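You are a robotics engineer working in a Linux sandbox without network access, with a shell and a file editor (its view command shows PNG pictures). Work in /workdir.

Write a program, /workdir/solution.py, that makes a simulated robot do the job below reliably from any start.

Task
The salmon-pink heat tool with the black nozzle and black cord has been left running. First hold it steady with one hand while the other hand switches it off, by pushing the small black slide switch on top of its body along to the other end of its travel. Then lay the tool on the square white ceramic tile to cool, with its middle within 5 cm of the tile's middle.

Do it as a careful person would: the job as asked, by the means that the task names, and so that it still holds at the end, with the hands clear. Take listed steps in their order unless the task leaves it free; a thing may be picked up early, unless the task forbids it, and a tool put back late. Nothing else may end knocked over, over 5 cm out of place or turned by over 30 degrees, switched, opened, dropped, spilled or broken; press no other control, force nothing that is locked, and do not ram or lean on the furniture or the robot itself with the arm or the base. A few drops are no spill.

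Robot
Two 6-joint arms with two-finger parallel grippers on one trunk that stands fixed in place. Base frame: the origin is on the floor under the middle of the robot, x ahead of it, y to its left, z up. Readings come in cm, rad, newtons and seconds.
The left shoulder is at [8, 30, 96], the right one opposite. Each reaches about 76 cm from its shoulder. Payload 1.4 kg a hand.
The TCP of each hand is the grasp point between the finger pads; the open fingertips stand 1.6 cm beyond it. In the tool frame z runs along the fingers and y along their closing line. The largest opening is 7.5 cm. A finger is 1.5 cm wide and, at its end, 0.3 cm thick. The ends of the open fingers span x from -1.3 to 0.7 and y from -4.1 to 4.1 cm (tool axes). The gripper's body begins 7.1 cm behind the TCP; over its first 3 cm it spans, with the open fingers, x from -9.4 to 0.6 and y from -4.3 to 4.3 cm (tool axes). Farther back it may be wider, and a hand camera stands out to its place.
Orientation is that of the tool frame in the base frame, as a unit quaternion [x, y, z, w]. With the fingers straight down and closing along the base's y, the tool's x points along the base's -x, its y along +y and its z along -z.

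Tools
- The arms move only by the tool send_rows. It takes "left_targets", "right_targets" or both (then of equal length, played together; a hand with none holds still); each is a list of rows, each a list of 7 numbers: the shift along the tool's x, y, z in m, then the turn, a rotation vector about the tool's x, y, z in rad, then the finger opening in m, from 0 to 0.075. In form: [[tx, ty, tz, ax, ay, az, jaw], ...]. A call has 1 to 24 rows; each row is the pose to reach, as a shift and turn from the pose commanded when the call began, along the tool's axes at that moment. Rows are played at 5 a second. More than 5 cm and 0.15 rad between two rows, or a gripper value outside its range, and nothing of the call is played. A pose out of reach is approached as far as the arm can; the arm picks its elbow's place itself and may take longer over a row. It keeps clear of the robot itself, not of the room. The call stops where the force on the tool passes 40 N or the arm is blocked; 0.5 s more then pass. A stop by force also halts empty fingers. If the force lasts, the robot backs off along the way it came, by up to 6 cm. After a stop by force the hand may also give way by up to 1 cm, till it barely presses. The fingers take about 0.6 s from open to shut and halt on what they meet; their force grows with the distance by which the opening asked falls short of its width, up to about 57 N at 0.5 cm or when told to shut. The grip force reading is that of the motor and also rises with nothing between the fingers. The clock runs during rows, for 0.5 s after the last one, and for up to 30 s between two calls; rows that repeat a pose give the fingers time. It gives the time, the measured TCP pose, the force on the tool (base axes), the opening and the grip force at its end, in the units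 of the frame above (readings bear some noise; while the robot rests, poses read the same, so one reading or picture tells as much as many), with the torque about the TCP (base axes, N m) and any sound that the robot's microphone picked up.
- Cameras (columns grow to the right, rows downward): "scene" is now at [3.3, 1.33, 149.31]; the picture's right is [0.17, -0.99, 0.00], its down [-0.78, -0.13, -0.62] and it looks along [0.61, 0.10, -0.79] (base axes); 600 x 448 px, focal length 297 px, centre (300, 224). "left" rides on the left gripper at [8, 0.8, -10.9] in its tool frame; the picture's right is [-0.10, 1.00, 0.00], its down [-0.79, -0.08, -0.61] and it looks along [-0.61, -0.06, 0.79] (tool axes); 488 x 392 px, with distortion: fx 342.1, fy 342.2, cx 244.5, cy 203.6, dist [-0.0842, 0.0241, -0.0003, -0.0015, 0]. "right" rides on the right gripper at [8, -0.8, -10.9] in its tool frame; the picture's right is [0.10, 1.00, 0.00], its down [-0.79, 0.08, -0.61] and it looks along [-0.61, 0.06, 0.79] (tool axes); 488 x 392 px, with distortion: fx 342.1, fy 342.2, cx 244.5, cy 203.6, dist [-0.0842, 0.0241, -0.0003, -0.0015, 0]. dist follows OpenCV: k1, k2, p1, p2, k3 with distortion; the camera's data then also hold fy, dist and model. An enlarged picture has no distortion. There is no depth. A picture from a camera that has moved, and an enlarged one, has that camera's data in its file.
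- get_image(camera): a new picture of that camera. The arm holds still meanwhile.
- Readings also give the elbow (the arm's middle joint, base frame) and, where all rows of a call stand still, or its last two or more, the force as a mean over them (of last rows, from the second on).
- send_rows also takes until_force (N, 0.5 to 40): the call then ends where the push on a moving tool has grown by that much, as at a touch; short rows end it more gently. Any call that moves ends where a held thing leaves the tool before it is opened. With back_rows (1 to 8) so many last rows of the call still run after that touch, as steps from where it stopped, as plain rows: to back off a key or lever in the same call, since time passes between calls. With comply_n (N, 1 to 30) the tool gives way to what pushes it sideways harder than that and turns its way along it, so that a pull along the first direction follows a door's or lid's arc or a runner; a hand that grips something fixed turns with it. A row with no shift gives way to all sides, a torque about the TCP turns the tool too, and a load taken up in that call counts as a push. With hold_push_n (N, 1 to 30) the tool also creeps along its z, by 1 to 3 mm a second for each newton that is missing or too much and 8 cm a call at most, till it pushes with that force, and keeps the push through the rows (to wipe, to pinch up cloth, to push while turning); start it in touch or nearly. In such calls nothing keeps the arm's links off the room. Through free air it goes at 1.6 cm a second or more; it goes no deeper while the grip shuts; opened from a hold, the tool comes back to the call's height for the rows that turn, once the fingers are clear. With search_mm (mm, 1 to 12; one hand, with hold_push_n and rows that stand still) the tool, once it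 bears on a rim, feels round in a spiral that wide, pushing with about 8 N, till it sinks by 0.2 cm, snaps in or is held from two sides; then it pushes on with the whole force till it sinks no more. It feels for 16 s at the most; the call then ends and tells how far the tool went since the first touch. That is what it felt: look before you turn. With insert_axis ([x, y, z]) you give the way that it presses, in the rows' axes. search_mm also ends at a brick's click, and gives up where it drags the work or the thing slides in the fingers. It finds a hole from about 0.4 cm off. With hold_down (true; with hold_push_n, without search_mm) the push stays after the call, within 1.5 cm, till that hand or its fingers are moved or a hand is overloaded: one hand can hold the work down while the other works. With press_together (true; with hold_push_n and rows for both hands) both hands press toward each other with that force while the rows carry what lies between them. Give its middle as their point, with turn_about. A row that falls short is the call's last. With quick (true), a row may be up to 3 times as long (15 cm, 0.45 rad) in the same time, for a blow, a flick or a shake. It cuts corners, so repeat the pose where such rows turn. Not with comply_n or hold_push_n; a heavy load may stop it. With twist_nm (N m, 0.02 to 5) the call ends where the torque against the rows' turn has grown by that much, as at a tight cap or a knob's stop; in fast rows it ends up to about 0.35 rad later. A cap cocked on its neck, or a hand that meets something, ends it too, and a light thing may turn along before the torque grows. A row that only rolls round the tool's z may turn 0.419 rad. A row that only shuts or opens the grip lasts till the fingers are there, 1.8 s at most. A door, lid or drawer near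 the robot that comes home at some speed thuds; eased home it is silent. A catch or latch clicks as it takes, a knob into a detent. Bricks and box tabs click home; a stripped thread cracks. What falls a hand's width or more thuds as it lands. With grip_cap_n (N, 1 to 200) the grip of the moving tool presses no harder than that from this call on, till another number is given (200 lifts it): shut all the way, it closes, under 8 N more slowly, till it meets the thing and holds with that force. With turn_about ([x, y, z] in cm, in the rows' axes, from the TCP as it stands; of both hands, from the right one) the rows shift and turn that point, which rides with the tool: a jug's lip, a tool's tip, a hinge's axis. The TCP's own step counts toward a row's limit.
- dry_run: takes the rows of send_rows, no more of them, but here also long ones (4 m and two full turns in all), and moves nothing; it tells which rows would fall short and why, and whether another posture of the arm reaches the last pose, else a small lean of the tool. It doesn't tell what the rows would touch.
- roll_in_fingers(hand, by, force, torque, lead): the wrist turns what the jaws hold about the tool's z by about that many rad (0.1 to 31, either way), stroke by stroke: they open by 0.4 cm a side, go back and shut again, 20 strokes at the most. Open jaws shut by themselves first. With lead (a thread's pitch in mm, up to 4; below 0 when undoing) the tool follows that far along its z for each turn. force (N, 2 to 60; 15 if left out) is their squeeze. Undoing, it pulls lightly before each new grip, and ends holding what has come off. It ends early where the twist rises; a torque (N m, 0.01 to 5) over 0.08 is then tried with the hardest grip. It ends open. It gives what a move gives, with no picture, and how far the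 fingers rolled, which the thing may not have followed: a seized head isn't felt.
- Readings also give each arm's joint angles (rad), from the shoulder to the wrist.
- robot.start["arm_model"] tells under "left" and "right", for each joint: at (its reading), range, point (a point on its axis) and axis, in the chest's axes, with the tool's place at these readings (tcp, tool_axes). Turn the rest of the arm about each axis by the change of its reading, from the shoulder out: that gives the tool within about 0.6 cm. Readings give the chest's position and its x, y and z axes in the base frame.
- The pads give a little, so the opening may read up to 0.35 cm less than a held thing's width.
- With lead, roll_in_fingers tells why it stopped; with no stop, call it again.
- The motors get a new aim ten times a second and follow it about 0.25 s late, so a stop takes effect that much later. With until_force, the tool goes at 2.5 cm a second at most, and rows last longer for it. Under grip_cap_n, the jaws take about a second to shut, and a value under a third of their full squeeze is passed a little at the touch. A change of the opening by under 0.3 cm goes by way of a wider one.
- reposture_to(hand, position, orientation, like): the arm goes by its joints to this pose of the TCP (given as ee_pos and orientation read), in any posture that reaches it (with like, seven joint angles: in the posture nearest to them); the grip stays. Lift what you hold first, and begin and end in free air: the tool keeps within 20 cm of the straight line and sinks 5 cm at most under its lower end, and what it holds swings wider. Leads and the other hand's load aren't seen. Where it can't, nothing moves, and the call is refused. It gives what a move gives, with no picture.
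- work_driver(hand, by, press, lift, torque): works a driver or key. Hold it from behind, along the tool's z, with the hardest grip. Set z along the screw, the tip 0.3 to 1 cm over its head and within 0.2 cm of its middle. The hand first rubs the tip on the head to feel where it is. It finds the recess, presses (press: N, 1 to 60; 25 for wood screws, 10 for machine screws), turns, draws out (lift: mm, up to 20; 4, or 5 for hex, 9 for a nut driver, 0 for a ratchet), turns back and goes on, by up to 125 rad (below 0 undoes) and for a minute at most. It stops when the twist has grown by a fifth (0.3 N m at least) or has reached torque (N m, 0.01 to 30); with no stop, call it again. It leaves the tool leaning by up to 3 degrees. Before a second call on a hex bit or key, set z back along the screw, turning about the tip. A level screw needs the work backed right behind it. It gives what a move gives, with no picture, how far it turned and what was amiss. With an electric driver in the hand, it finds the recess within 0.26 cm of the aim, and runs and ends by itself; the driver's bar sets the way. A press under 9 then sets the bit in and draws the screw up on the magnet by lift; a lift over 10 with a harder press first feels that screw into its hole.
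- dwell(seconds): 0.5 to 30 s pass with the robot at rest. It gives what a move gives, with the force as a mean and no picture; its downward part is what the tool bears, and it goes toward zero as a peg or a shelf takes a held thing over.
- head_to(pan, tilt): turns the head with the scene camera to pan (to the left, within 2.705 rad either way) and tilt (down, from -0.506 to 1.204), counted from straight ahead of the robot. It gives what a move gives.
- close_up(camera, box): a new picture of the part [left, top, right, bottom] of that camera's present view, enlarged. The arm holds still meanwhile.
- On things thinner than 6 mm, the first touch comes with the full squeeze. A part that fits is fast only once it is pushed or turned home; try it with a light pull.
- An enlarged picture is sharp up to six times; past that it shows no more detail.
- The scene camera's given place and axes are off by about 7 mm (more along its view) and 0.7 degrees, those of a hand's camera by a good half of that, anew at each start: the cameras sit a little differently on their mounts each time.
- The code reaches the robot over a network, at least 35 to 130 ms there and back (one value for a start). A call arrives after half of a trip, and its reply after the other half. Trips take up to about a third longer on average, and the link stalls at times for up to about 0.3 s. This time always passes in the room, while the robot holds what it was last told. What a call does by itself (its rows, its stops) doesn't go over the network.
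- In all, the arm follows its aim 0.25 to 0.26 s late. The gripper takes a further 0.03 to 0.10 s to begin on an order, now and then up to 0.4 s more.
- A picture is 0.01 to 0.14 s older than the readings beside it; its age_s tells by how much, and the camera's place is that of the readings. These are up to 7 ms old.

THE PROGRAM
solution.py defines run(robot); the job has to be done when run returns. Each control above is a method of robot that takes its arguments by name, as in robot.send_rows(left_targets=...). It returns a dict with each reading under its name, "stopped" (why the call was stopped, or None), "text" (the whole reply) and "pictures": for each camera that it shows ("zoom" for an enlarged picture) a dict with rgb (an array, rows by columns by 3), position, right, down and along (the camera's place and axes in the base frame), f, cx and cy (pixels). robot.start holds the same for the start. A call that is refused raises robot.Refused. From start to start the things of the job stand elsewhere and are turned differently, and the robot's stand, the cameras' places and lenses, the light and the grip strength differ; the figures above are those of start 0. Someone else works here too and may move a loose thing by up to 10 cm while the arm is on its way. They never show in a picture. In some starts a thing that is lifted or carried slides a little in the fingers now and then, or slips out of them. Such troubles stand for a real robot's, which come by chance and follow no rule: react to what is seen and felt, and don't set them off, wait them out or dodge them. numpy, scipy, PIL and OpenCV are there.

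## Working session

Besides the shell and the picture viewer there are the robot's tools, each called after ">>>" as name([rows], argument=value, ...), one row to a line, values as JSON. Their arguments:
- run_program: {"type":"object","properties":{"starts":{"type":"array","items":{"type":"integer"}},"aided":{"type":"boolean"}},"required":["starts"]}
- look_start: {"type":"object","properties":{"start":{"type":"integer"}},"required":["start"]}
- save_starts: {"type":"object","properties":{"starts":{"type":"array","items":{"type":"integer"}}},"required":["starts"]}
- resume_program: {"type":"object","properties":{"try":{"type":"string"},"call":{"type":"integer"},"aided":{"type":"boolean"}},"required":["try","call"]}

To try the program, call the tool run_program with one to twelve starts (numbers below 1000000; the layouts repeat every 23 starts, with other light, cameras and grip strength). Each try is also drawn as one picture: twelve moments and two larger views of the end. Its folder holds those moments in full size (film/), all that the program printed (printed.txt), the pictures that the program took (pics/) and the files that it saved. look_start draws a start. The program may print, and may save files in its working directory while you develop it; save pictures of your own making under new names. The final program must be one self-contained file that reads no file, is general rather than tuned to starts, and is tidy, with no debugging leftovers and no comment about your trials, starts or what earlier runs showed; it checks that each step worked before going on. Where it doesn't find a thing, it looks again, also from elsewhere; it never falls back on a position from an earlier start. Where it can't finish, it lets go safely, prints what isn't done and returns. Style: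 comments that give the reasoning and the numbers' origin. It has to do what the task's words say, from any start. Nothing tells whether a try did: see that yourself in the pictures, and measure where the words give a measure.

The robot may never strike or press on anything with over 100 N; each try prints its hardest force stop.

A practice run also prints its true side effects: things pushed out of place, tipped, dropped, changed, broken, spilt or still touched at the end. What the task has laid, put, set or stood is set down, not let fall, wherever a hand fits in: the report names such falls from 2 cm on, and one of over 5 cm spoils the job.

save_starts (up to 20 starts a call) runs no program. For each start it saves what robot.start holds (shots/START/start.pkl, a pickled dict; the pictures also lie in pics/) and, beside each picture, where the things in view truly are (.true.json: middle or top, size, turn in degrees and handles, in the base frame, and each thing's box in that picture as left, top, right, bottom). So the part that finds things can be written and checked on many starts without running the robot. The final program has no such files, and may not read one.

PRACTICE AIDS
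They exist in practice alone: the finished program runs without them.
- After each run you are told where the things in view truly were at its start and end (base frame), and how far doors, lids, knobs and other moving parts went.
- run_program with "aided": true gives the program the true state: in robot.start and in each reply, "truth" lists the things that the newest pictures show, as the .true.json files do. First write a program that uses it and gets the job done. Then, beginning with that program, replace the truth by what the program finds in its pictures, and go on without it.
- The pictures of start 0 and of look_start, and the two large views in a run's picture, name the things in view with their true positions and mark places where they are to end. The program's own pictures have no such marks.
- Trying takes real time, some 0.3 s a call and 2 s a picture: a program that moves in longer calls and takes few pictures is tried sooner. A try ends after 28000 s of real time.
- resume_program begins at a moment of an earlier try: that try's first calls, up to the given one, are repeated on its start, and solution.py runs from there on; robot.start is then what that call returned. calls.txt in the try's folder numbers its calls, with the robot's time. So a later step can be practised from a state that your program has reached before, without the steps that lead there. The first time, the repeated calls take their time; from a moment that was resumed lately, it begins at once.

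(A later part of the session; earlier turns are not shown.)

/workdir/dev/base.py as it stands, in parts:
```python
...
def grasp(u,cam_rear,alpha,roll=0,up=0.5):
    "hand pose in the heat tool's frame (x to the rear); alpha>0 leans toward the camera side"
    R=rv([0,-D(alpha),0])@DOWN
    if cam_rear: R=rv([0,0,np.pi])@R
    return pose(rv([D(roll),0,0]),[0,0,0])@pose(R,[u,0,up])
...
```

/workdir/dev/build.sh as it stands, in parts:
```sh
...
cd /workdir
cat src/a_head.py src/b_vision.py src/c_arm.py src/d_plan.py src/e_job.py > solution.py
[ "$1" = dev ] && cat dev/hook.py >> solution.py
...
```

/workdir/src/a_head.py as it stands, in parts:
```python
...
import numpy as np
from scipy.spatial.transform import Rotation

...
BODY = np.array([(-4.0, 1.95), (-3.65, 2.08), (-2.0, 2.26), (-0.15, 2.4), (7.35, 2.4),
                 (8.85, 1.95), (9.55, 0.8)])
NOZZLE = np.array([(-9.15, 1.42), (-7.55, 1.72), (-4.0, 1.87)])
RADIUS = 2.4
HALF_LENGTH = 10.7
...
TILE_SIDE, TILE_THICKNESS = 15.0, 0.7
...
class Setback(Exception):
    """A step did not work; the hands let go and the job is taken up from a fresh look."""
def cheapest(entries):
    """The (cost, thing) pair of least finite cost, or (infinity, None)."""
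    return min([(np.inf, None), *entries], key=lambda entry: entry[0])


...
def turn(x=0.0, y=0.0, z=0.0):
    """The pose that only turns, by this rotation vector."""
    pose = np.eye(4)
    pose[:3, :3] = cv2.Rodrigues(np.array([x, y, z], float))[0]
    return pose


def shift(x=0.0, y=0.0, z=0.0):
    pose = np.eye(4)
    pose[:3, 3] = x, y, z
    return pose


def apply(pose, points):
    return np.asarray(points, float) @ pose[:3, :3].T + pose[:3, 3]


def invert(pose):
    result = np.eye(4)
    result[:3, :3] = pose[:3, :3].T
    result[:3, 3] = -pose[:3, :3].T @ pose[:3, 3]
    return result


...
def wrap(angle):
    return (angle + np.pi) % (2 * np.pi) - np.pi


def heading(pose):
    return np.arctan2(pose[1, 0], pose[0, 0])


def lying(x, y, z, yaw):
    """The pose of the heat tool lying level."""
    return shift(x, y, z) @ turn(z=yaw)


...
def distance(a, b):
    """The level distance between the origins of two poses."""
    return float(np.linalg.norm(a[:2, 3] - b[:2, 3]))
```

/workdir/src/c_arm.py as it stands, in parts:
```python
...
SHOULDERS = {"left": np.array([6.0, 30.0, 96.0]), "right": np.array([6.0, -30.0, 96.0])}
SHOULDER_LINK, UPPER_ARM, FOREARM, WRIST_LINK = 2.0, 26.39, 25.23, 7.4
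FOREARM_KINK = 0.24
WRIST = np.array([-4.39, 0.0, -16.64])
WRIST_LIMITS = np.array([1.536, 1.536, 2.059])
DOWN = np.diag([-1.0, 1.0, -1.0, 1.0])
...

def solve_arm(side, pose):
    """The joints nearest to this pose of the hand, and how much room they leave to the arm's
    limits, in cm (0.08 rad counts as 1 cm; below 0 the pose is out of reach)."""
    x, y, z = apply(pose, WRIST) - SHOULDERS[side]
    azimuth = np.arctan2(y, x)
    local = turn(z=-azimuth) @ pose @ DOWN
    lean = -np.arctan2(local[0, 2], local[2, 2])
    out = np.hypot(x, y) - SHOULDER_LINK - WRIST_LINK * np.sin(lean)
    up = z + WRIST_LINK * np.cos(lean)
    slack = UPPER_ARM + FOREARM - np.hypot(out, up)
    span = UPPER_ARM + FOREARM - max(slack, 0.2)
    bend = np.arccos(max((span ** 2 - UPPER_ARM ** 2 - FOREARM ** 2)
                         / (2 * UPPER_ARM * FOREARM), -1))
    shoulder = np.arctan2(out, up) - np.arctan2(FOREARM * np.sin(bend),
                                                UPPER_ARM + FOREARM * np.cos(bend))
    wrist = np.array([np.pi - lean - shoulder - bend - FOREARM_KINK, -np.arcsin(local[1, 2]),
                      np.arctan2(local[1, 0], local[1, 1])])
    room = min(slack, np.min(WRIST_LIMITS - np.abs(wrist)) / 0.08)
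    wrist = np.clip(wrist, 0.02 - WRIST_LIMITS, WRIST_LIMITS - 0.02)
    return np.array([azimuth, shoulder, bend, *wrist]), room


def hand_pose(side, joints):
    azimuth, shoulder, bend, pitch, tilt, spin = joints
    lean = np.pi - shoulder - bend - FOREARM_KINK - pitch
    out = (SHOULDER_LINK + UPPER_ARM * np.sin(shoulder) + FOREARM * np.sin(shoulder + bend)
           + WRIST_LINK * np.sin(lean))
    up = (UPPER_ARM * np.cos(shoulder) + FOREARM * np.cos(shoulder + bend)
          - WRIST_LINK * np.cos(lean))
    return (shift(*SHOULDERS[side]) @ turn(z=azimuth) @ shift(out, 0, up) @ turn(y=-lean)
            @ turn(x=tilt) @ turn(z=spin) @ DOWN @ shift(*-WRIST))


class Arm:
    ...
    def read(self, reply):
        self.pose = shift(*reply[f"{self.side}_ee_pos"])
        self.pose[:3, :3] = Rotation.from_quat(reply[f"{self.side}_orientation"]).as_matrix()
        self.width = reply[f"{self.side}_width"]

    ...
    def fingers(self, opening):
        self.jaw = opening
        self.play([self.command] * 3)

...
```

View /workdir/dev/m.png

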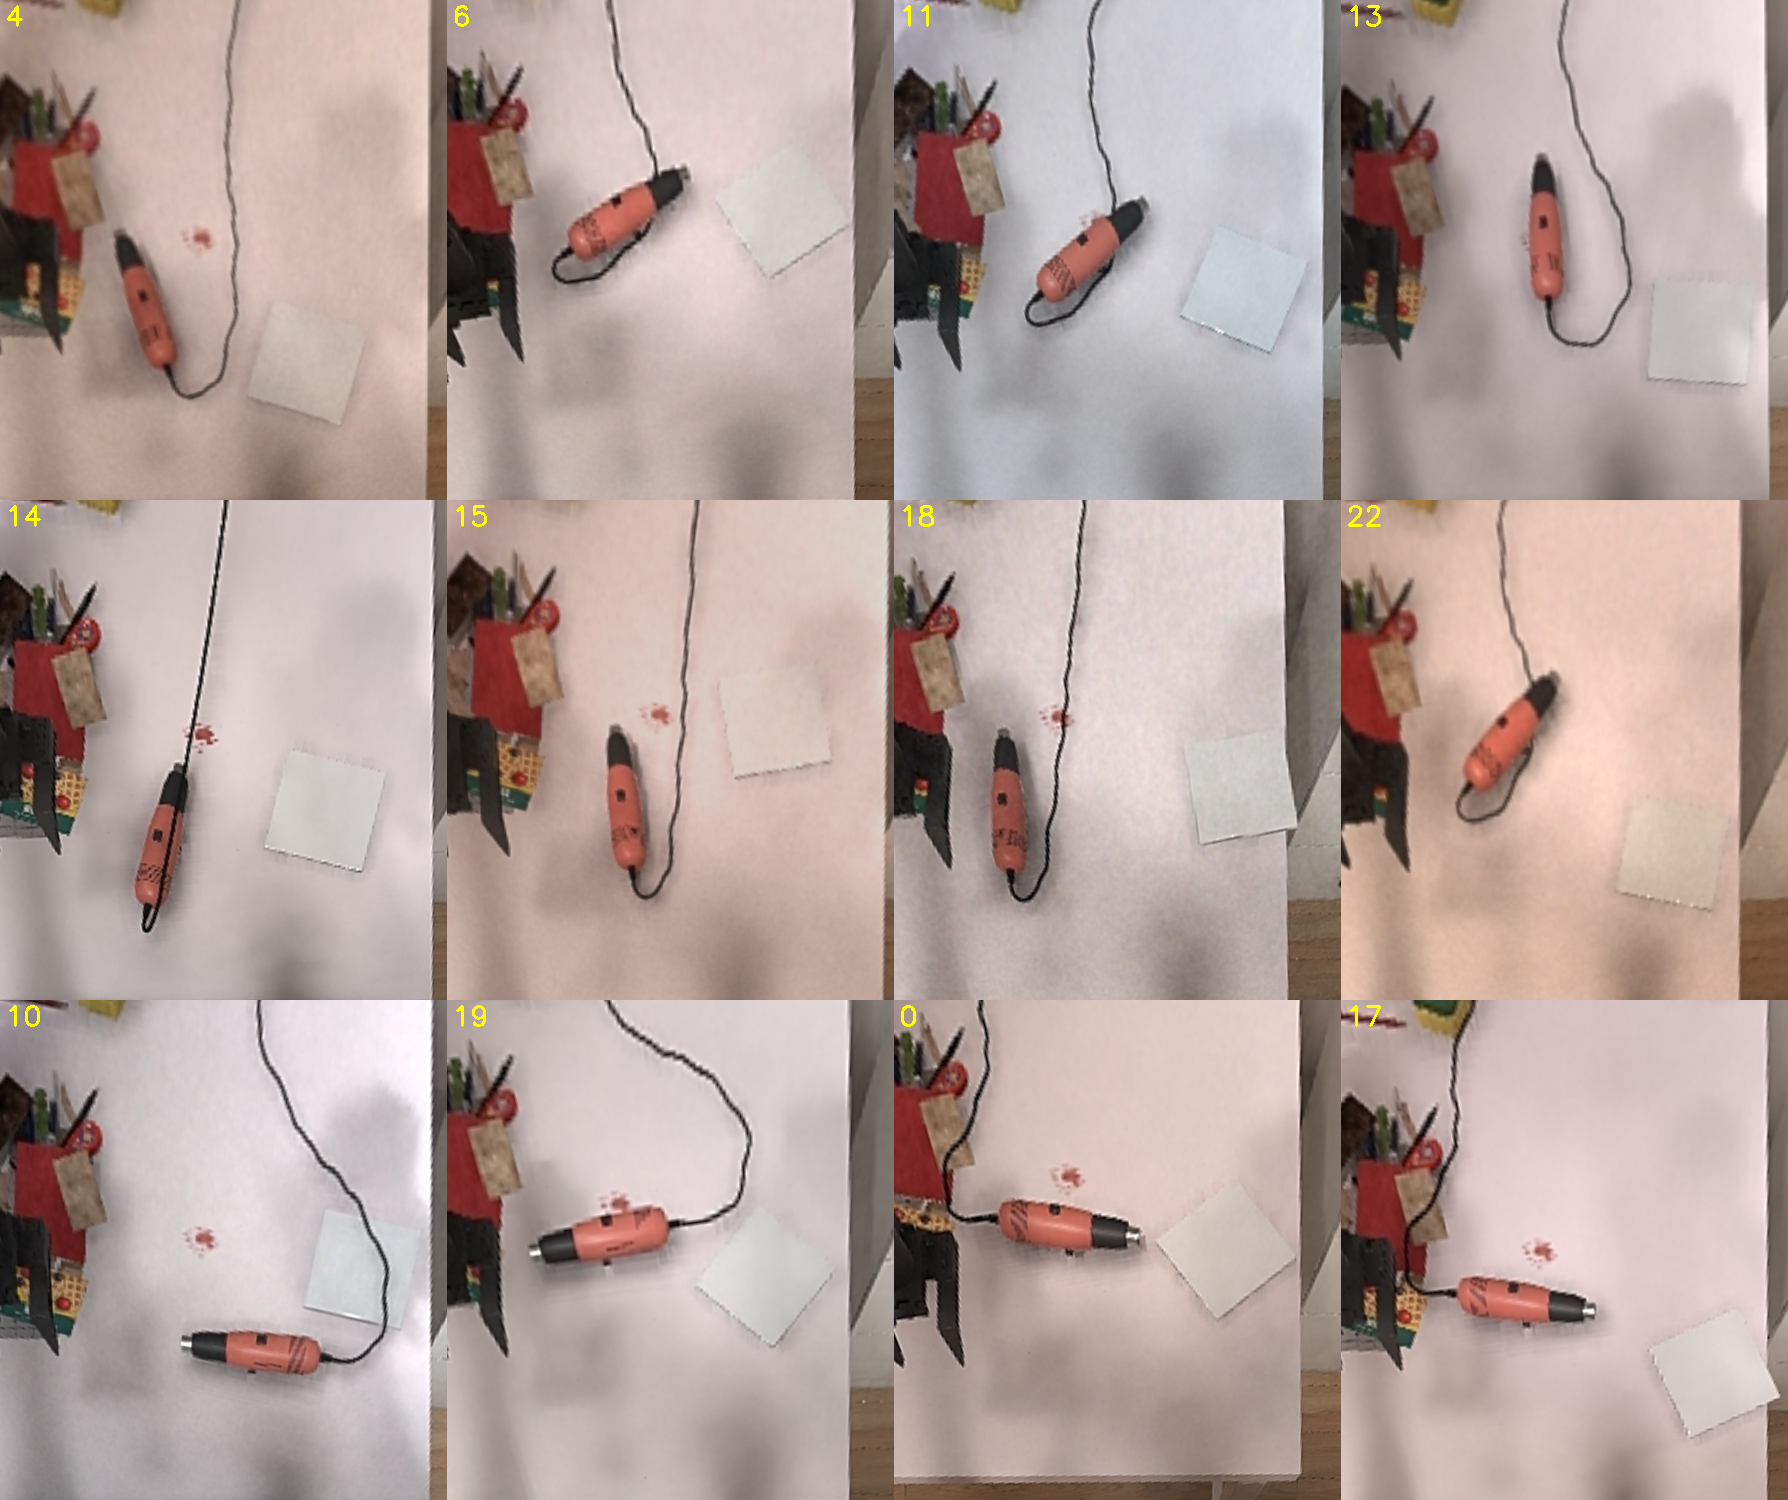

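```bash
cd /workdir; cp -r src src_v1; python3 - <<'EOF'
s=open('src/c_arm.py').read()
a=s.index('def solve_arm'); b=s.index('def hand_pose')
s=s[:a]+'''def solve_arm(side, pose):
    """The joints nearest to this pose of the hand, and how much room they leave to the arm's
    limits, in cm (0.08 rad counts as 1 cm; below 0 the pose is out of reach). It also takes
    whole arrays of poses."""
    rows = np.moveaxis(pose, (-2, -1), (0, 1))
    x, y, z = (np.tensordot(WRIST, row[:3], 1) + row[3] - shoulder
               for row, shoulder in zip(rows, SHOULDERS[side]))
    azimuth = np.arctan2(y, x)
    ahead = np.cos(azimuth) * rows[0, :3] + np.sin(azimuth) * rows[1, :3]
    across = np.cos(azimuth) * rows[1, :3] - np.sin(azimuth) * rows[0, :3]
    lean = np.arctan2(ahead[2], -rows[2, 2])
    out = np.hypot(x, y) - SHOULDER_LINK - WRIST_LINK * np.sin(lean)
    up = z + WRIST_LINK * np.cos(lean)
    slack = UPPER_ARM + FOREARM - np.hypot(out, up)
    span = UPPER_ARM + FOREARM - np.maximum(slack, 0.2)
    bend = np.arccos(np.maximum((span ** 2 - UPPER_ARM ** 2 - FOREARM ** 2)
                                / (2 * UPPER_ARM * FOREARM), -1))
    shoulder = np.arctan2(out, up) - np.arctan2(FOREARM * np.sin(bend),
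                                                UPPER_ARM + FOREARM * np.cos(bend))
    wrist = np.stack([np.pi - lean - shoulder - bend - FOREARM_KINK,
                      np.arcsin(np.clip(across[2], -1, 1)), np.arctan2(-across[0], across[1])], -1)
    room = np.minimum(slack, np.min(WRIST_LIMITS - np.abs(wrist), axis=-1) / 0.08)
    wrist = np.clip(wrist, 0.02 - WRIST_LIMITS, WRIST_LIMITS - 0.02)
    return np.concatenate([np.stack([azimuth, shoulder, bend], -1), wrist], -1), room


'''+s[b:]
open('src/c_arm.py','w').write(s)
EOF
cat > /tmp/chk.py <<'EOF'
A={};B={}
exec(''.join(open('/workdir/src_v1/'+f).read() for f in('a_head.py','b_vision.py','c_arm.py')),A)
exec(''.join(open('/workdir/src/'+f).read() for f in('a_head.py','b_vision.py','c_arm.py')),B)
import numpy as np
r=np.random.default_rng(0); Ps=[A['shift'](*r.uniform((40,-20,76),(70,25,95)))@A['turn'](*r.normal(0,.6,3))@A['DOWN'] for _ in range(200)]
J,R=B['solve_arm']('left',np.array(Ps))
print(max(abs(A['solve_arm']('left',P)[0]-j).max()+abs(A['solve_arm']('left',P)[1]-q)+abs(B['solve_arm']('left',P)[0]-j).max() for P,j,q in zip(Ps,J,R)))
EOF
python3 /tmp/chk.py; grep -h "pic" runs/007_start17/debug.txt runs/007_start1/debug.txt runs/008_start6/debug.txt | cut -c1-100 | head -60
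```

```text
1.4654943925052066e-14
7s pic 6 ['scene']  T[54.0, 11.8, 78.4] y83.0 t0 sw0.9
7s pic 7 ['zoom']  T[54.0, 11.8, 78.4] y83.0 t0 sw0.9
7s pic 8 ['zoom']  T[54.0, 11.8, 78.4] y83.0 t0 sw0.9
7s pic 9 ['left']  T[54.0, 11.8, 78.4] y83.0 t0
17s pic 13 ['left']  T[54.0, 11.8, 78.4] y83.0 t0 sw0.9
19s pic 15 ['left']  T[54.0, 11.8, 78.4] y83.0 t0 sw0.9
33s pic 25 ['right']  T[50.0, 10.4, 78.5] y76.0 t2 sw0.9
39s pic 29 ['right']  T[50.0, 10.4, 78.5] y76.0 t2 sw0.9
41s pic 31 ['right']  T[50.0, 10.3, 78.5] y76.0 t2 sw0.9
57s pic 46 ['right']  T[50.1, 10.6, 78.4] y77.0 t1 sw-0.0
66s pic 51 ['zoom']  T[50.1, 10.6, 78.5] y77.0 t1 sw-0.0
75s pic 57 ['zoom']  T[43.3, -14.7, 81.2] y81.0 t8 sw0.0
92s pic 67 ['scene']  T[43.9, -15.5, 79.2] y81.0 t2 sw0.0
92s pic 68 ['zoom']  T[43.9, -15.5, 79.2] y81.0 t2 sw0.0
92s pic 69 ['zoom']  T[43.9, -15.5, 79.2] y81.0 t2 sw0.0
7s pic 6 ['scene']  T[54.2, 18.4, 78.4] y35.0 t0
7s pic 7 ['zoom']  T[54.2, 18.4, 78.4] y35.0 t0 sw0.9
7s pic 8 ['zoom']  T[54.2, 18.4, 78.4] y35.0 t0
7s pic 9 ['left']  T[54.2, 18.4, 78.4] y35.0 t0
14s pic 12 ['left']  T[54.2, 18.4, 78.4] y35.0 t0 sw0.9
16s pic 14 ['left']  T[54.2, 18.4, 78.4] y35.0 t0 sw0.9
44s pic 32 ['scene']  T[50.1, 10.1, 78.5] y62.0 t2 sw0.9
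44s pic 33 ['zoom']  T[50.1, 10.1, 78.5] y62.0 t2 sw0.9
44s pic 34 ['zoom']  T[50.1, 10.1, 78.5] y62.0 t2 sw0.9
54s pic 38 ['left']  T[50.1, 10.1, 78.5] y62.0 t2 sw0.9
64s pic 43 ['scene']  T[50.1, 10.1, 78.5] y62.0 t2 sw0.9
64s pic 44 ['zoom']  T[50.1, 10.1, 78.5] y62.0 t2 sw0.9
64s pic 45 ['zoom']  T[50.1, 10.1, 78.5] y62.0 t2 sw0.9
75s pic 49 ['left']  T[50.1, 10.1, 78.5] y62.0 t2 sw0.9
77s pic 51 ['left']  T[50.1, 10.1, 78.5] y62.0 t2 sw0.9
92s pic 61 ['right']  T[50.2, 10.4, 78.5] y76.0 t2 sw0.9
98s pic 65 ['right']  T[50.2, 10.4, 78.5] y76.0 t1 sw0.9
100s pic 67 ['right']  T[50.3, 10.4, 78.5] y76.0 t1 sw0.9
116s pic 82 ['right']  T[50.6, 10.9, 78.4] y76.0 t1 sw-0.0
125s pic 87 ['zoom']  T[50.6, 10.9, 78.4] y76.0 t1 sw-0.0
135s pic 93 ['zoom']  T[64.8, -2.1, 82.6] y131.0 t4 sw-0.0
152s pic 103 ['scene']  T[64.7, -3.2, 79.1] y114.0 t0 sw0.0
152s pic 104 ['zoom']  T[64.7, -3.2, 79.1] y114.0 t0 sw0.0
152s pic 105 ['zoom']  T[64.7, -3.2, 79.1] y114.0 t0 sw0.0
152s pic 106 ['zoom']  T[64.7, -3.2, 79.1] y114.0 t0 sw0.0
7s pic 6 ['scene']  T[65.7, 14.0, 78.5] y122.0 t2
7s pic 7 ['zoom']  T[65.7, 14.0, 78.5] y122.0 t2 sw0.9
7s pic 8 ['zoom']  T[65.7, 14.0, 78.5] y122.0 t2 sw0.9
7s pic 9 ['left']  T[65.7, 14.0, 78.5] y122.0 t2 sw0.9
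16s pic 13 ['left']  T[65.7, 14.0, 78.5] y122.0 t2 sw0.9
18s pic 15 ['left']  T[65.7, 14.0, 78.5] y122.0 t2 sw0.9
37s pic 27 ['right']  T[51.9, 2.7, 78.8] y87.0 t2 sw0.9
42s pic 31 ['right']  T[51.9, 2.7, 78.8] y87.0 t2 sw0.9
44s pic 33 ['right']  T[51.9, 2.7, 78.8] y87.0 t2 sw0.9
61s pic 48 ['right']  T[52.0, 2.5, 78.6] y88.0 t3 sw0.0
68s pic 52 ['zoom']  T[52.0, 2.5, 78.6] y88.0 t3 sw0.0
78s pic 58 ['zoom']  T[65.5, -7.4, 80.3] y142.0 t11 sw0.0
83s pic 62 ['zoom']  T[67.8, -8.8, 79.3] y142.0 t6 sw0.0
85s pic 64 ['zoom']  T[66.9, -7.3, 79.2] y146.0 t1 sw0.0
95s pic 70 ['scene']  T[66.9, -7.3, 79.2] y146.0 t1 sw0.0
95s pic 71 ['zoom']  T[66.9, -7.3, 79.2] y146.0 t1 sw0.0
95s pic 72 ['zoom']  T[66.9, -7.3, 79.2] y146.0 t1 sw0.0
95s pic 73 ['zoom']  T[66.9, -7.3, 79.2] y146.0 t1 sw0.0
```

```bash
cd /workdir; cat > src/d_plan.py <<'EOF'

# ---------------------------------------------------------------- grasps and pushes

# The tool is carried this high: clear of the tile and the cord, yet with little way to fall.
CARRY_HEIGHT = 2.8
# Its weight pulls the hand down by about this much.
SAG = 1.6
CORD_END, NOZZLE_END = 1, -1
# The switching hand looks from these distances, drawn back along its fingers.
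FAR_LOOK, NEAR_LOOK = 8.0, 3.5

# For keeping things apart they are covered with balls (x, y, z, radius). Those of the hand
# follow its given measures and its outline in the head camera's pictures.
FINGER_BALLS = np.array([(-0.3, 0.1, 1.0, 0.7), (-0.5, 0.3, -0.4, 0.9), (-0.9, 0.5, -2, 1.3),
                         (-0.8, 0.8, -4, 1.3), (-2.8, 0.8, -4, 1.3), (-1, 1.1, -6, 1.4),
                         (-3.5, 1.1, -6, 1.4), (-6, 1.1, -6, 1.4)])
PALM_BALLS = np.array([(x, y, -8.2, 1.7) for x in (-0.8, -3.2, -5.6, -8) for y in (-3, 0, 3)]
                      + [(-8.5, 0, -10.5, 2), (-4.4, 0, -11, 3.4), (-4.4, 0, -14, 3.4),
                         (-4.4, 0, -18, 5.5), (9, 0, -12.3, 2)]
                      + [(x, 0, -12.6, 0.9) for x in (0.5, 2.5, 4.5, 6.5)])
HAND_CAMERA = np.array([8.0, 0.0, -10.9])
TOOL_BALLS = np.array([(x, 0, 0, np.interp(x, *np.vstack([NOZZLE, BODY]).T))
                       for x in range(-10, 13)] + [(x, 0, 2.4, 0.8) for x in (1, 2)])
HOT_AIR_BALLS = np.array([(x, 0, 0, 2.0) for x in range(-20, -10, 2)])


def hand_balls(opening):
    finger = FINGER_BALLS + (0, opening / 2, 0, 0)
    return np.vstack([finger, finger * (1, -1, 1, 1), PALM_BALLS])


def placed(poses, balls):
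    """The balls at each of these poses."""
    return np.array([np.column_stack([apply(pose, balls[:, :3]), balls[:, 3]]) for pose in poses])


def gaps(sets, balls):
    """The least gap between each of these sets of balls and one other set."""
    flat = sets.reshape(-1, 4)
    nearest = (cdist(flat[:, :3], balls[:, :3]) - balls[:, 3]).min(axis=1) - flat[:, 3]
    return nearest.reshape(len(sets), -1).min(axis=1)


def tightness(room, least):
    """The cost of having this much room, in cm: none from 2.5 cm on, infinite under `least`.
    All costs of the plan are on this scale."""
    return np.where(room < least, np.inf, 1.5 * np.maximum(2.5 - room, 0))


def palm_cost(poses):
    """The cost of how near the hand's body and camera come to the tool and to the tile."""
    balls = placed(poses, PALM_BALLS)
    height = (balls[..., 2] - balls[..., 3]).min(axis=1) + RADIUS - TILE_THICKNESS
    return tightness(np.minimum(gaps(balls, TOOL_BALLS), height), 0.8)


def grasp_pose(x, camera_end, lean, roll):
    """A hand's pose in the tool's frame: astride the barrel at x, its camera toward one end,
    leaning toward that end and rolled about the barrel. Rolled, it takes the barrel less deep,
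    so that the lower finger clears the table."""
    return (turn(x=roll) @ shift(x, 0, 0.2 + 1.8 * abs(roll))
            @ turn(z=np.pi if camera_end == CORD_END else 0) @ turn(y=-lean) @ DOWN)


def list_grasps():
    """The usable grasps and their costs. Upright and near the middle is the surest."""
    choices = list(itertools.product((-1.5, 2, 5, 6.3), (CORD_END, NOZZLE_END),
                                     np.radians(range(-15, 51, 5)), np.radians(range(-20, 21, 10))))
    poses = np.array([grasp_pose(*choice) for choice in choices])
    x, _, lean, roll = np.array(choices).T
    costs = palm_cost(poses) / 2 + abs(x - 2) / 3 + abs(lean - 0.2) / 0.5 + (roll / 0.25) ** 2
    return poses[costs < np.inf], costs[costs < np.inf]


def backed_off(grasp, height, aside=0.0):
    """The grasp drawn off the barrel by this height, and moved toward its camera's end."""
    outward = -grasp[:3, 2] * (0, 1, 1)
    offset = height * outward / np.linalg.norm(outward) + (aside * np.sign(grasp[0, 0]), 0, 0)
    return shift(*offset) @ grasp


def list_pushes():
    """The usable ways to push and their costs. Each is the pose of a hand with shut fingers,
    in the tool's axes, whose fingertips have their lowest point at the origin."""
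    # The corners of the fingertips' end and of their section 2 cm higher up.
    corners = np.array([(x, y, 1.6) for x in (-1.05, 0.45) for y in (-0.3, 0.3)]
                       + [(x, y, -0.4) for x in (-1.6, 0.5) for y in (-0.6, 0.6)])
    poses, costs = [], []
    for bearing, lean, spin in itertools.product(range(-120, 121, 15), range(10, 61, 10),
                                                 range(-120, 121, 15)):
        pose = (turn(z=np.radians(bearing)) @ turn(y=-np.radians(lean))
                @ turn(z=np.radians(spin)) @ DOWN)
        pose = pose @ shift(0.3 + 0.75 * np.tanh(3 * pose[2, 0]), 0, -1.6)
        ahead, _, height = apply(pose, corners).T
        # The fingers must meet the switch low, on its face. If they overhang it by more than
        # 15 degrees, they come down on its top edge and ride over it.
        if height[np.argmax(ahead - 0.27 * height)] - height.min() < 0.45:
            eye = apply(pose, HAND_CAMERA + (0, 0, -NEAR_LOOK))
            poses.append(pose)
            # Seen from less than 35 degrees up, the switch has less and less salmon around it.
            costs.append(6 * max(0.57 - eye[2] / np.linalg.norm(eye), 0)
                         + abs(lean - 35) / 25 + 1.5 * ahead[:4].max())
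    poses = np.array(poses)
    costs = np.array(costs) + palm_cost(shift(z=RADIUS) @ poses)
    return poses[costs < np.inf], costs[costs < np.inf]


def looking(push, back):
    """The pose in the tool's frame from which this push's hand looks at the switch."""
    return shift(0, 0, RADIUS + 1) @ push @ shift(z=-back)


def push_stations(push):
    """The poses in the tool's frame that bound this push: both ends of its stroke and its look."""
    return [shift(-1.2, 0, RADIUS + 1) @ push, shift(1.6, 0, RADIUS) @ push, looking(push, FAR_LOOK)]


def pair_costs(grasps, pushes):
    """For each grasp and each push, the cost of how near the two hands come to one another.
    The holding hand also has to stay out of the other's line of sight to the switch."""
    swept = []
    for push in pushes:
        sights = [np.linspace(apply(looking(push, back), HAND_CAMERA), (1.4, 0, 3), 8)
                  for back in (NEAR_LOOK, FAR_LOOK)]
        swept.append(np.vstack([*placed(push_stations(push), hand_balls(0)),
                                np.column_stack([np.vstack(sights), np.zeros(16)])]))
    swept = np.array(swept)
    room = np.array([gaps(swept, balls) for balls in placed(grasps, hand_balls(2 * RADIUS))])
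    return 1.5 * tightness(room, 1.0)


GRASPS, GRASP_COSTS = list_grasps()
PUSHES, PUSH_COSTS = list_pushes()
PAIR_COSTS = pair_costs(GRASPS, PUSHES)
HOT_COSTS = 6.0 * (gaps(placed(GRASPS, PALM_BALLS), HOT_AIR_BALLS) < 0.5)


# ---------------------------------------------------------------- planning

OTHER = {"left": "right", "right": "left"}
# The cord's socket is in the wall behind the table. Some 10 cm of error here do no harm,
# as it only serves to rank places.
SOCKET = np.array([120.0, 6.0])
REGRASP_COST = 6.0


def between(start, goal, t):
    """The level pose on the way from start (t = 0) to goal (t = 1)."""
    return lying(*(1 - t) * start[:3, 3] + t * goal[:3, 3],
                 heading(start) + t * wrap(heading(goal) - heading(start)))


def way(start, goal):
    """How far the tool's ends move between two poses, roughly."""
    return distance(start, goal) + HALF_LENGTH * abs(wrap(heading(goal) - heading(start)))


def cord_cost(place, first):
    """How ill the cord takes to this place of the tool. It springs back toward the shape it
    had at first, so it turns a tool that is let go at another angle to it; drawn taut or
    wound up it drags the tool, and swung to the left it sweeps over the papers there."""
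    def cord(pose):
        end = apply(pose, (12, 0, 0))[:2]
        return end[1], np.linalg.norm(SOCKET - end), np.arctan2(*(SOCKET - end)[::-1])

    (side_0, span_0, bearing_0), (side, span, bearing) = cord(first), cord(place)
    # From a tool that points its cord's end at the robot, the cord curls round by the right.
    bend_0 = wrap(heading(first) + 1.4) - 1.4 - bearing_0
    twist = wrap(heading(place) - heading(first)) - (bearing - bearing_0)
    bend = abs(bend_0 + twist)
    # The cord is about 88 cm long and bends with a radius of about 3 cm.
    taken = span + 3 * (bend - np.sin(bend))
    return ((twist / 0.7) ** 2 + (max(taken - 78, 0) / 6) ** 2
            + max(bend - max(abs(bend_0), 2.9), 0) / 0.15 + max(side - max(side_0, 12), 0) / 2)


def tile_gap(place, tile):
    """How far the tool's side stays from the tile's edge. Its nozzle passes over the tile."""
    points = apply(invert(tile) @ place, [(x, 0, 0) for x in (-4, 0, 4, 9)])[:, :2]
    return np.linalg.norm(np.maximum(np.abs(points) - TILE_SIDE / 2, 0), axis=1).min() - RADIUS


def strain(side, places, poses, lifts=(0, CARRY_HEIGHT + SAG)):
    """For each place of the tool and each pose in its frame, the cost of the arm's reach."""
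    world = np.asarray(places)[:, None] @ np.asarray(poses)
    return tightness(np.min([solve_arm(side, shift(z=z) @ world)[1] for z in lifts], axis=0), 0.4)


class Plan:
    """What the rest of the job costs with each grasp of each hand, from where the tool lies.
    A grasp either serves the next step, or brings the tool to a place on the table from which
    another grasp does. Places are numbered; 0 is where the tool lies."""

    def __init__(self, tool, tile, first, running):
        table = [shift(x, y) @ tool @ turn(z=np.radians(yaw)) for x in range(-18, 10, 3)
                 for y in range(-24, 7, 3) for yaw in range(-75, 76, 15)]
        table = [tool] + [place for place in table if tile_gap(place, tile) > 1 and place[0, 3] > 38
                          and place[1, 3] > tile[1, 3] and cord_cost(place, first) < 9]
        # Where an arm's reach ends, up to 2 of the 5 cm allowed are given up toward its shoulder.
        middle = tile[:3, 3] + (0, 0, RADIUS)
        ways = [(shoulder - middle) * (1, 1, 0) for shoulder in SHOULDERS.values()]
        shorts = [np.zeros(3)] + [cm * v / np.linalg.norm(v) for cm in (1, 2) for v in ways]
        on_tile = [lying(*middle + short, yaw) for short in shorts
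                   for yaw in np.radians(range(0, 360, 10))]
        self.places = np.array(table + on_tile)
        self.table, on_tile = slice(len(table)), slice(len(table), None)
        place_costs = np.array([cord_cost(place, first) + way(tool, place) / 15
                                for place in self.places])
        place_costs[on_tile] += [1.5 * distance(place, tile) for place in self.places[on_tile]]
        # Staying saves a lift, and whatever the cord could do there it has done already.
        place_costs[0] = -1.5
        halfway = [between(tool, place, 0.5) for place in self.places]
        reach = {side: strain(side, self.places, GRASPS) for side in OTHER}
        pick = {side: reach[side] + GRASP_COSTS for side in OTHER}
        # The cost of bringing the tool to each place. On the way the wrist may meet its stop.
        self.bring = {side: place_costs[:, None] + reach[side]
                      + strain(side, halfway, GRASPS) / 2 for side in OTHER}

        def taking_anew(costs):
            return REGRASP_COST + np.min([pick[side] + costs[side] for side in OTHER], axis=(0, 2))

        # What follows once the tool is let go at each place: nothing on the tile, else a new grasp.
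        self.sequel = taking_anew({side: (place_costs[on_tile, None] + reach[side][on_tile]).min(0)
                                   for side in OTHER})
        self.sequel[on_tile] = 0
        totals = {side: (self.bring[side] + self.sequel[:, None]).min(axis=0) for side in OTHER}
        self.work = None
        if running:
            self.work = {side: self.work_costs(side) for side in OTHER}
            self.sequel = taking_anew({side: totals[side] + (
                (place_costs[:, None] + reach[side])[self.table] + self.work[side]).min(axis=0)
                for side in OTHER})
            self.sequel[on_tile] = np.inf
            switching = {side: totals[side] + (self.bring[side][self.table] + self.work[side]).min(0)
                         for side in OTHER}
            totals = {side: np.minimum(switching[side], (self.bring[side] + self.sequel[:, None])
                                       .min(axis=0)) + HOT_COSTS for side in OTHER}
            self.switches = {side: switching[side] + HOT_COSTS <= totals[side] for side in OTHER}
        self.totals = {side: pick[side][0] + totals[side] for side in OTHER}

    def work_costs(self, side):
        """For each place on the table and each grasp of this hand, the other hand's best push."""
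        costs = push_costs(OTHER[side], self.places[self.table])
        return np.array([(row + PAIR_COSTS).min(axis=1) for row in costs])

    def work_place(self, side, grasp):
        return self.cheapest_place(self.bring[side][self.table, grasp] + self.work[side][:, grasp])

    def next_place(self, side, grasp):
        return self.cheapest_place(self.bring[side][:, grasp] + self.sequel)

    def cheapest_place(self, costs):
        """The place to carry the tool to, or None if it is to stay."""
        if costs.min() == np.inf:
            raise Setback("this grasp leads nowhere")
        return self.places[costs.argmin()] if costs.argmin() else None


def push_costs(side, places):
    """For each place of the tool, what each push costs this hand."""
    stations = np.array([push_stations(push) for push in PUSHES])
    return PUSH_COSTS + np.max([strain(side, places, stations[:, k], (0,)) for k in range(3)], axis=0)
EOF
sed -i 's/^from scipy.spatial.transform import Rotation/from scipy.spatial.distance import cdist\nfrom scipy.spatial.transform import Rotation/' src/a_head.py
cat > dev/tp.py <<'EOF'
import sys,glob,pickle,json,time
t0=time.time()
exec(''.join(open('../src/'+f).read() for f in('a_head.py','b_vision.py','c_arm.py','d_plan.py')))
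def thing(tr,name):
    for t in tr or []:
        if t['name']==name: return t
def TT(t): return lying(*t['centre'],np.radians(t['yaw']))
def fp(P): return 'stay' if P is None else f"({P[0,3]:.0f},{P[1,3]:.0f},{np.degrees(heading(P)):.0f})"
def fg(g):
    R=g[:3,:3]; roll=np.degrees(np.arctan(R[2,1]/R[1,1])); end='C' if g[0,0]>0 else 'N'
    return f"[{end} x{g[0,3]:.0f} l{np.degrees(np.arcsin(-R[0,2]*np.sign(g[0,0]))):.0f} r{roll:.0f}]"
def fq(q):
    b=np.arctan2(q[1,2],q[0,2]); l=np.arccos(-q[2,2]); r=turn(y=l)@turn(z=-b)@q@DOWN
    return f"<b{np.degrees(b):.0f} l{np.degrees(l):.0f} s{np.degrees(heading(r)):.0f}>"
LAY=[]
for i in range(23):
    th=json.load(open(f'../shots/{i}/pics/000_scene.true.json'))['things']; k=thing(th,'drying tile')
    LAY.append((TT(thing(th,'craft heat tool')),lying(*k['top'],np.radians(k['yaw']))))
def chain(T,K):
    out=fp(T)+' tile'+fp(K); running=True; first=T; log=[]
    for n in range(4):
        p=Plan(T,K,first,running)
        c,side=cheapest((p.totals[s].min(),s) for s in OTHER)
        if side is None: return out+' FAIL',None
        g=p.totals[side].argmin()
        out+=f" | {c:.0f} {side[0]}{fg(GRASPS[g])} s{strain(side,[T],[GRASPS[g]])[0,0]:.1f}"
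        if running and p.switches[side][g]:
            W=p.work_place(side,g); T=T if W is None else W
            pc=push_costs(OTHER[side],[T])[0]; q=(pc+PAIR_COSTS[g]).argmin()
            out+=f" W{fp(W)} {fq(PUSHES[q])} gap{2.5-PAIR_COSTS[g,q]/2.25:.1f} s{pc[q]-PUSH_COSTS[q]:.1f} c{PUSH_COSTS[q]:.1f}"
            log.append((T,side,g,q))
            running=False; p=Plan(T,K,first,running)
        N=p.next_place(side,g); T=T if N is None else N
        out+=f" ->{fp(N)} s{strain(side,[T],[GRASPS[g]])[0,0]:.1f} cord{cord_cost(T,first):.1f}"
        if distance(T,K)<2.5: return out+f' off{distance(T,K):.0f}',log
    return out+' LOOP',None
if __name__=='__main__':
    print(len(GRASPS),len(PUSHES),np.isfinite(PAIR_COSTS).mean(),time.time()-t0)
    logs=[]
    for i,(T,K) in enumerate(LAY):
        t0=time.time(); o,l=chain(T,K); logs.append(l); print(i,o,round(time.time()-t0,1),flush=True)
    pickle.dump(logs,open('logs.pkl','wb'))
EOF
cd dev; /usr/bin/time -v python3 tp.py 2>&1 | grep -v "^\s" ; 
```

```text
bash: line 370: /usr/bin/time: No such file or directory
```

```bash
cd /workdir/dev; time python3 tp.py
```

```text
516 803 0.05129987353625455 27.811082124710083
0 (64,15,82) tile(62,-9,38) | 10 l[C x5 l40 r-20] s2.7 W(55,9,82) <b-30 l40 s-75> gap2.5 s0.0 c0.7 ->(62,-9,110) s0.0 cord0.0 off0 6.7
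1 (54,18,35) tile(69,-4,93) | 16 l[N x5 l5 r-20] s0.0 Wstay <b30 l60 s-120> gap2.5 s0.0 c2.1 ->stay s0.0 cord0.0 | 8 r[N x-2 l50 r10] s0.2 ->(69,-4,20) s0.6 cord1.2 off0 9.8
2 (55,9,0) tile(54,-9,72) | 12 l[N x6 l30 r-20] s0.0 Wstay <b45 l50 s-105> gap2.1 s0.0 c1.2 ->(53,-8,30) s2.3 cord0.2 off2 3.6
3 (56,14,-1) tile(64,-12,-32) | 15 l[N x6 l30 r-20] s0.0 Wstay <b45 l50 s-105> gap2.1 s0.0 c1.2 ->(50,8,-1) s0.0 cord0.0 | 4 r[N x-2 l35 r0] s0.0 ->(64,-12,20) s0.0 cord0.0 off0 9.3
4 (52,17,-160) tile(45,-7,-16) | 7 r[C x6 l45 r-0] s0.0 Wstay <b75 l40 s75> gap2.5 s0.0 c0.9 ->(45,-7,-90) s0.0 cord1.8 off0 4.5
5 (58,20,-1) tile(49,-7,172) | 8 l[N x6 l30 r-20] s0.0 W(54,20,-1) <b45 l50 s-105> gap2.1 s0.0 c1.2 ->(49,-7,20) s0.0 cord0.0 off0 6.1
6 (66,14,122) tile(68,-9,-147) | 9 l[C x6 l50 r10] s0.0 Wstay <b-90 l60 s-105> gap2.5 s0.6 c3.0 ->(68,-9,150) s0.5 cord0.0 off0 4.5
7 (60,16,49) tile(59,-10,111) | 16 l[N x5 l15 r-20] s0.0 W(48,10,49) <b45 l50 s-120> gap2.2 s0.0 c1.0 ->stay s0.0 cord0.0 | 3 r[N x2 l35 r0] s0.0 ->(59,-10,50) s0.0 cord0.4 off0 6.8
8 (57,8,77) tile(52,-16,-123) | 5 l[C x5 l40 r-20] s0.0 Wstay <b-30 l40 s-75> gap2.5 s0.0 c0.7 ->(52,-16,90) s0.0 cord0.0 off0 5.8
9 (60,17,31) tile(48,-11,-120) | 9 l[N x6 l25 r-20] s0.0 W(54,11,31) <b45 l50 s-120> gap2.5 s0.0 c1.0 ->(48,-11,50) s0.8 cord0.0 off0 6.3
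10 (45,1,-95) tile(59,-15,168) | 3 r[C x5 l40 r-0] s0.0 Wstay <b0 l40 s90> gap2.5 s0.0 c0.5 ->(59,-15,-100) s0.0 cord0.2 off0 2.8
11 (62,10,131) tile(58,-13,-112) | 8 l[C x6 l40 r10] s0.0 Wstay <b-90 l50 s-75> gap2.5 s0.2 c1.7 ->(58,-13,150) s0.0 cord2.5 off0 4.2
12 (57,24,-18) tile(68,-3,-13) | 21 l[N x6 l30 r-10] s0.4 W(54,18,-3) <b45 l50 s-105> gap1.3 s0.0 c1.2 ->(51,12,-3) s0.0 cord0.0 | 5 r[N x-2 l50 r0] s0.0 ->(68,-3,10) s0.0 cord0.0 off0 8.0
13 (63,8,-178) tile(49,-15,176) | 11 r[C x6 l45 r-10] s0.0 W(60,8,-148) <b90 l40 s75> gap2.4 s0.0 c0.9 ->(49,-15,-100) s0.0 cord2.6 off0 4.3
14 (46,15,166) tile(52,-9,166) | 9 l[C x6 l45 r10] s0.0 Wstay <b-90 l40 s-75> gap2.4 s0.0 c0.9 ->(52,-9,-160) s0.0 cord4.3 off0 1.9
15 (53,14,-173) tile(68,-8,-170) | 5 r[C x6 l45 r-10] s0.0 Wstay <b90 l40 s75> gap2.4 s0.0 c0.9 ->(68,-8,-150) s0.0 cord0.0 off0 3.8
16 (56,25,-45) tile(67,4,149) | 19 l[N x6 l35 r-10] s0.0 W(53,22,-45) <b75 l60 s90> gap1.1 s0.0 c2.9 ->stay s0.0 cord0.0 | 5 l[N x-2 l45 r10] s0.0 ->(67,4,-40) s0.2 cord0.2 off0 7.1
17 (54,12,83) tile(45,-17,-155) | 3 l[C x5 l40 r-0] s0.0 Wstay <b-30 l40 s-75> gap2.5 s0.0 c0.7 ->(45,-17,90) s0.0 cord0.2 off0 6.4
18 (53,21,-178) tile(57,-13,-81) | 9 r[C x6 l50 r-20] s0.0 Wstay <b105 l30 s75> gap2.5 s0.0 c0.9 ->(57,-13,-120) s0.0 cord0.5 off0 4.7
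19 (61,16,-79) tile(57,-8,141) | 15 l[N x2 l35 r10] s0.0 ->(52,16,-79) s0.0 cord0.0 | 5 r[C x5 l40 r20] s0.0 Wstay <b0 l40 s90> gap2.5 s0.0 c0.5 ->(57,-8,-70) s0.0 cord0.1 off0 7.4
20 (55,15,58) tile(57,-15,92) | 12 l[N x5 l-15 r-20] s0.0 Wstay <b15 l60 s-120> gap2.5 s0.0 c2.0 ->(55,-14,80) s2.2 cord0.0 off2 6.7
21 (55,15,32) tile(52,-12,128) | 9 l[N x6 l10 r-20] s0.0 Wstay <b30 l60 s-120> gap2.3 s0.0 c2.1 ->(52,-12,70) s2.1 cord0.2 off0 5.5
22 (64,14,141) tile(48,-10,169) | 17 l[C x6 l35 r20] s0.0 Wstay <b-75 l60 s90> gap2.5 s1.5 c2.9 ->(48,-10,-140) s0.2 cord6.4 off0 5.1
real	2m39.254s
user	3m2.632s
sys	0m12.562s
```

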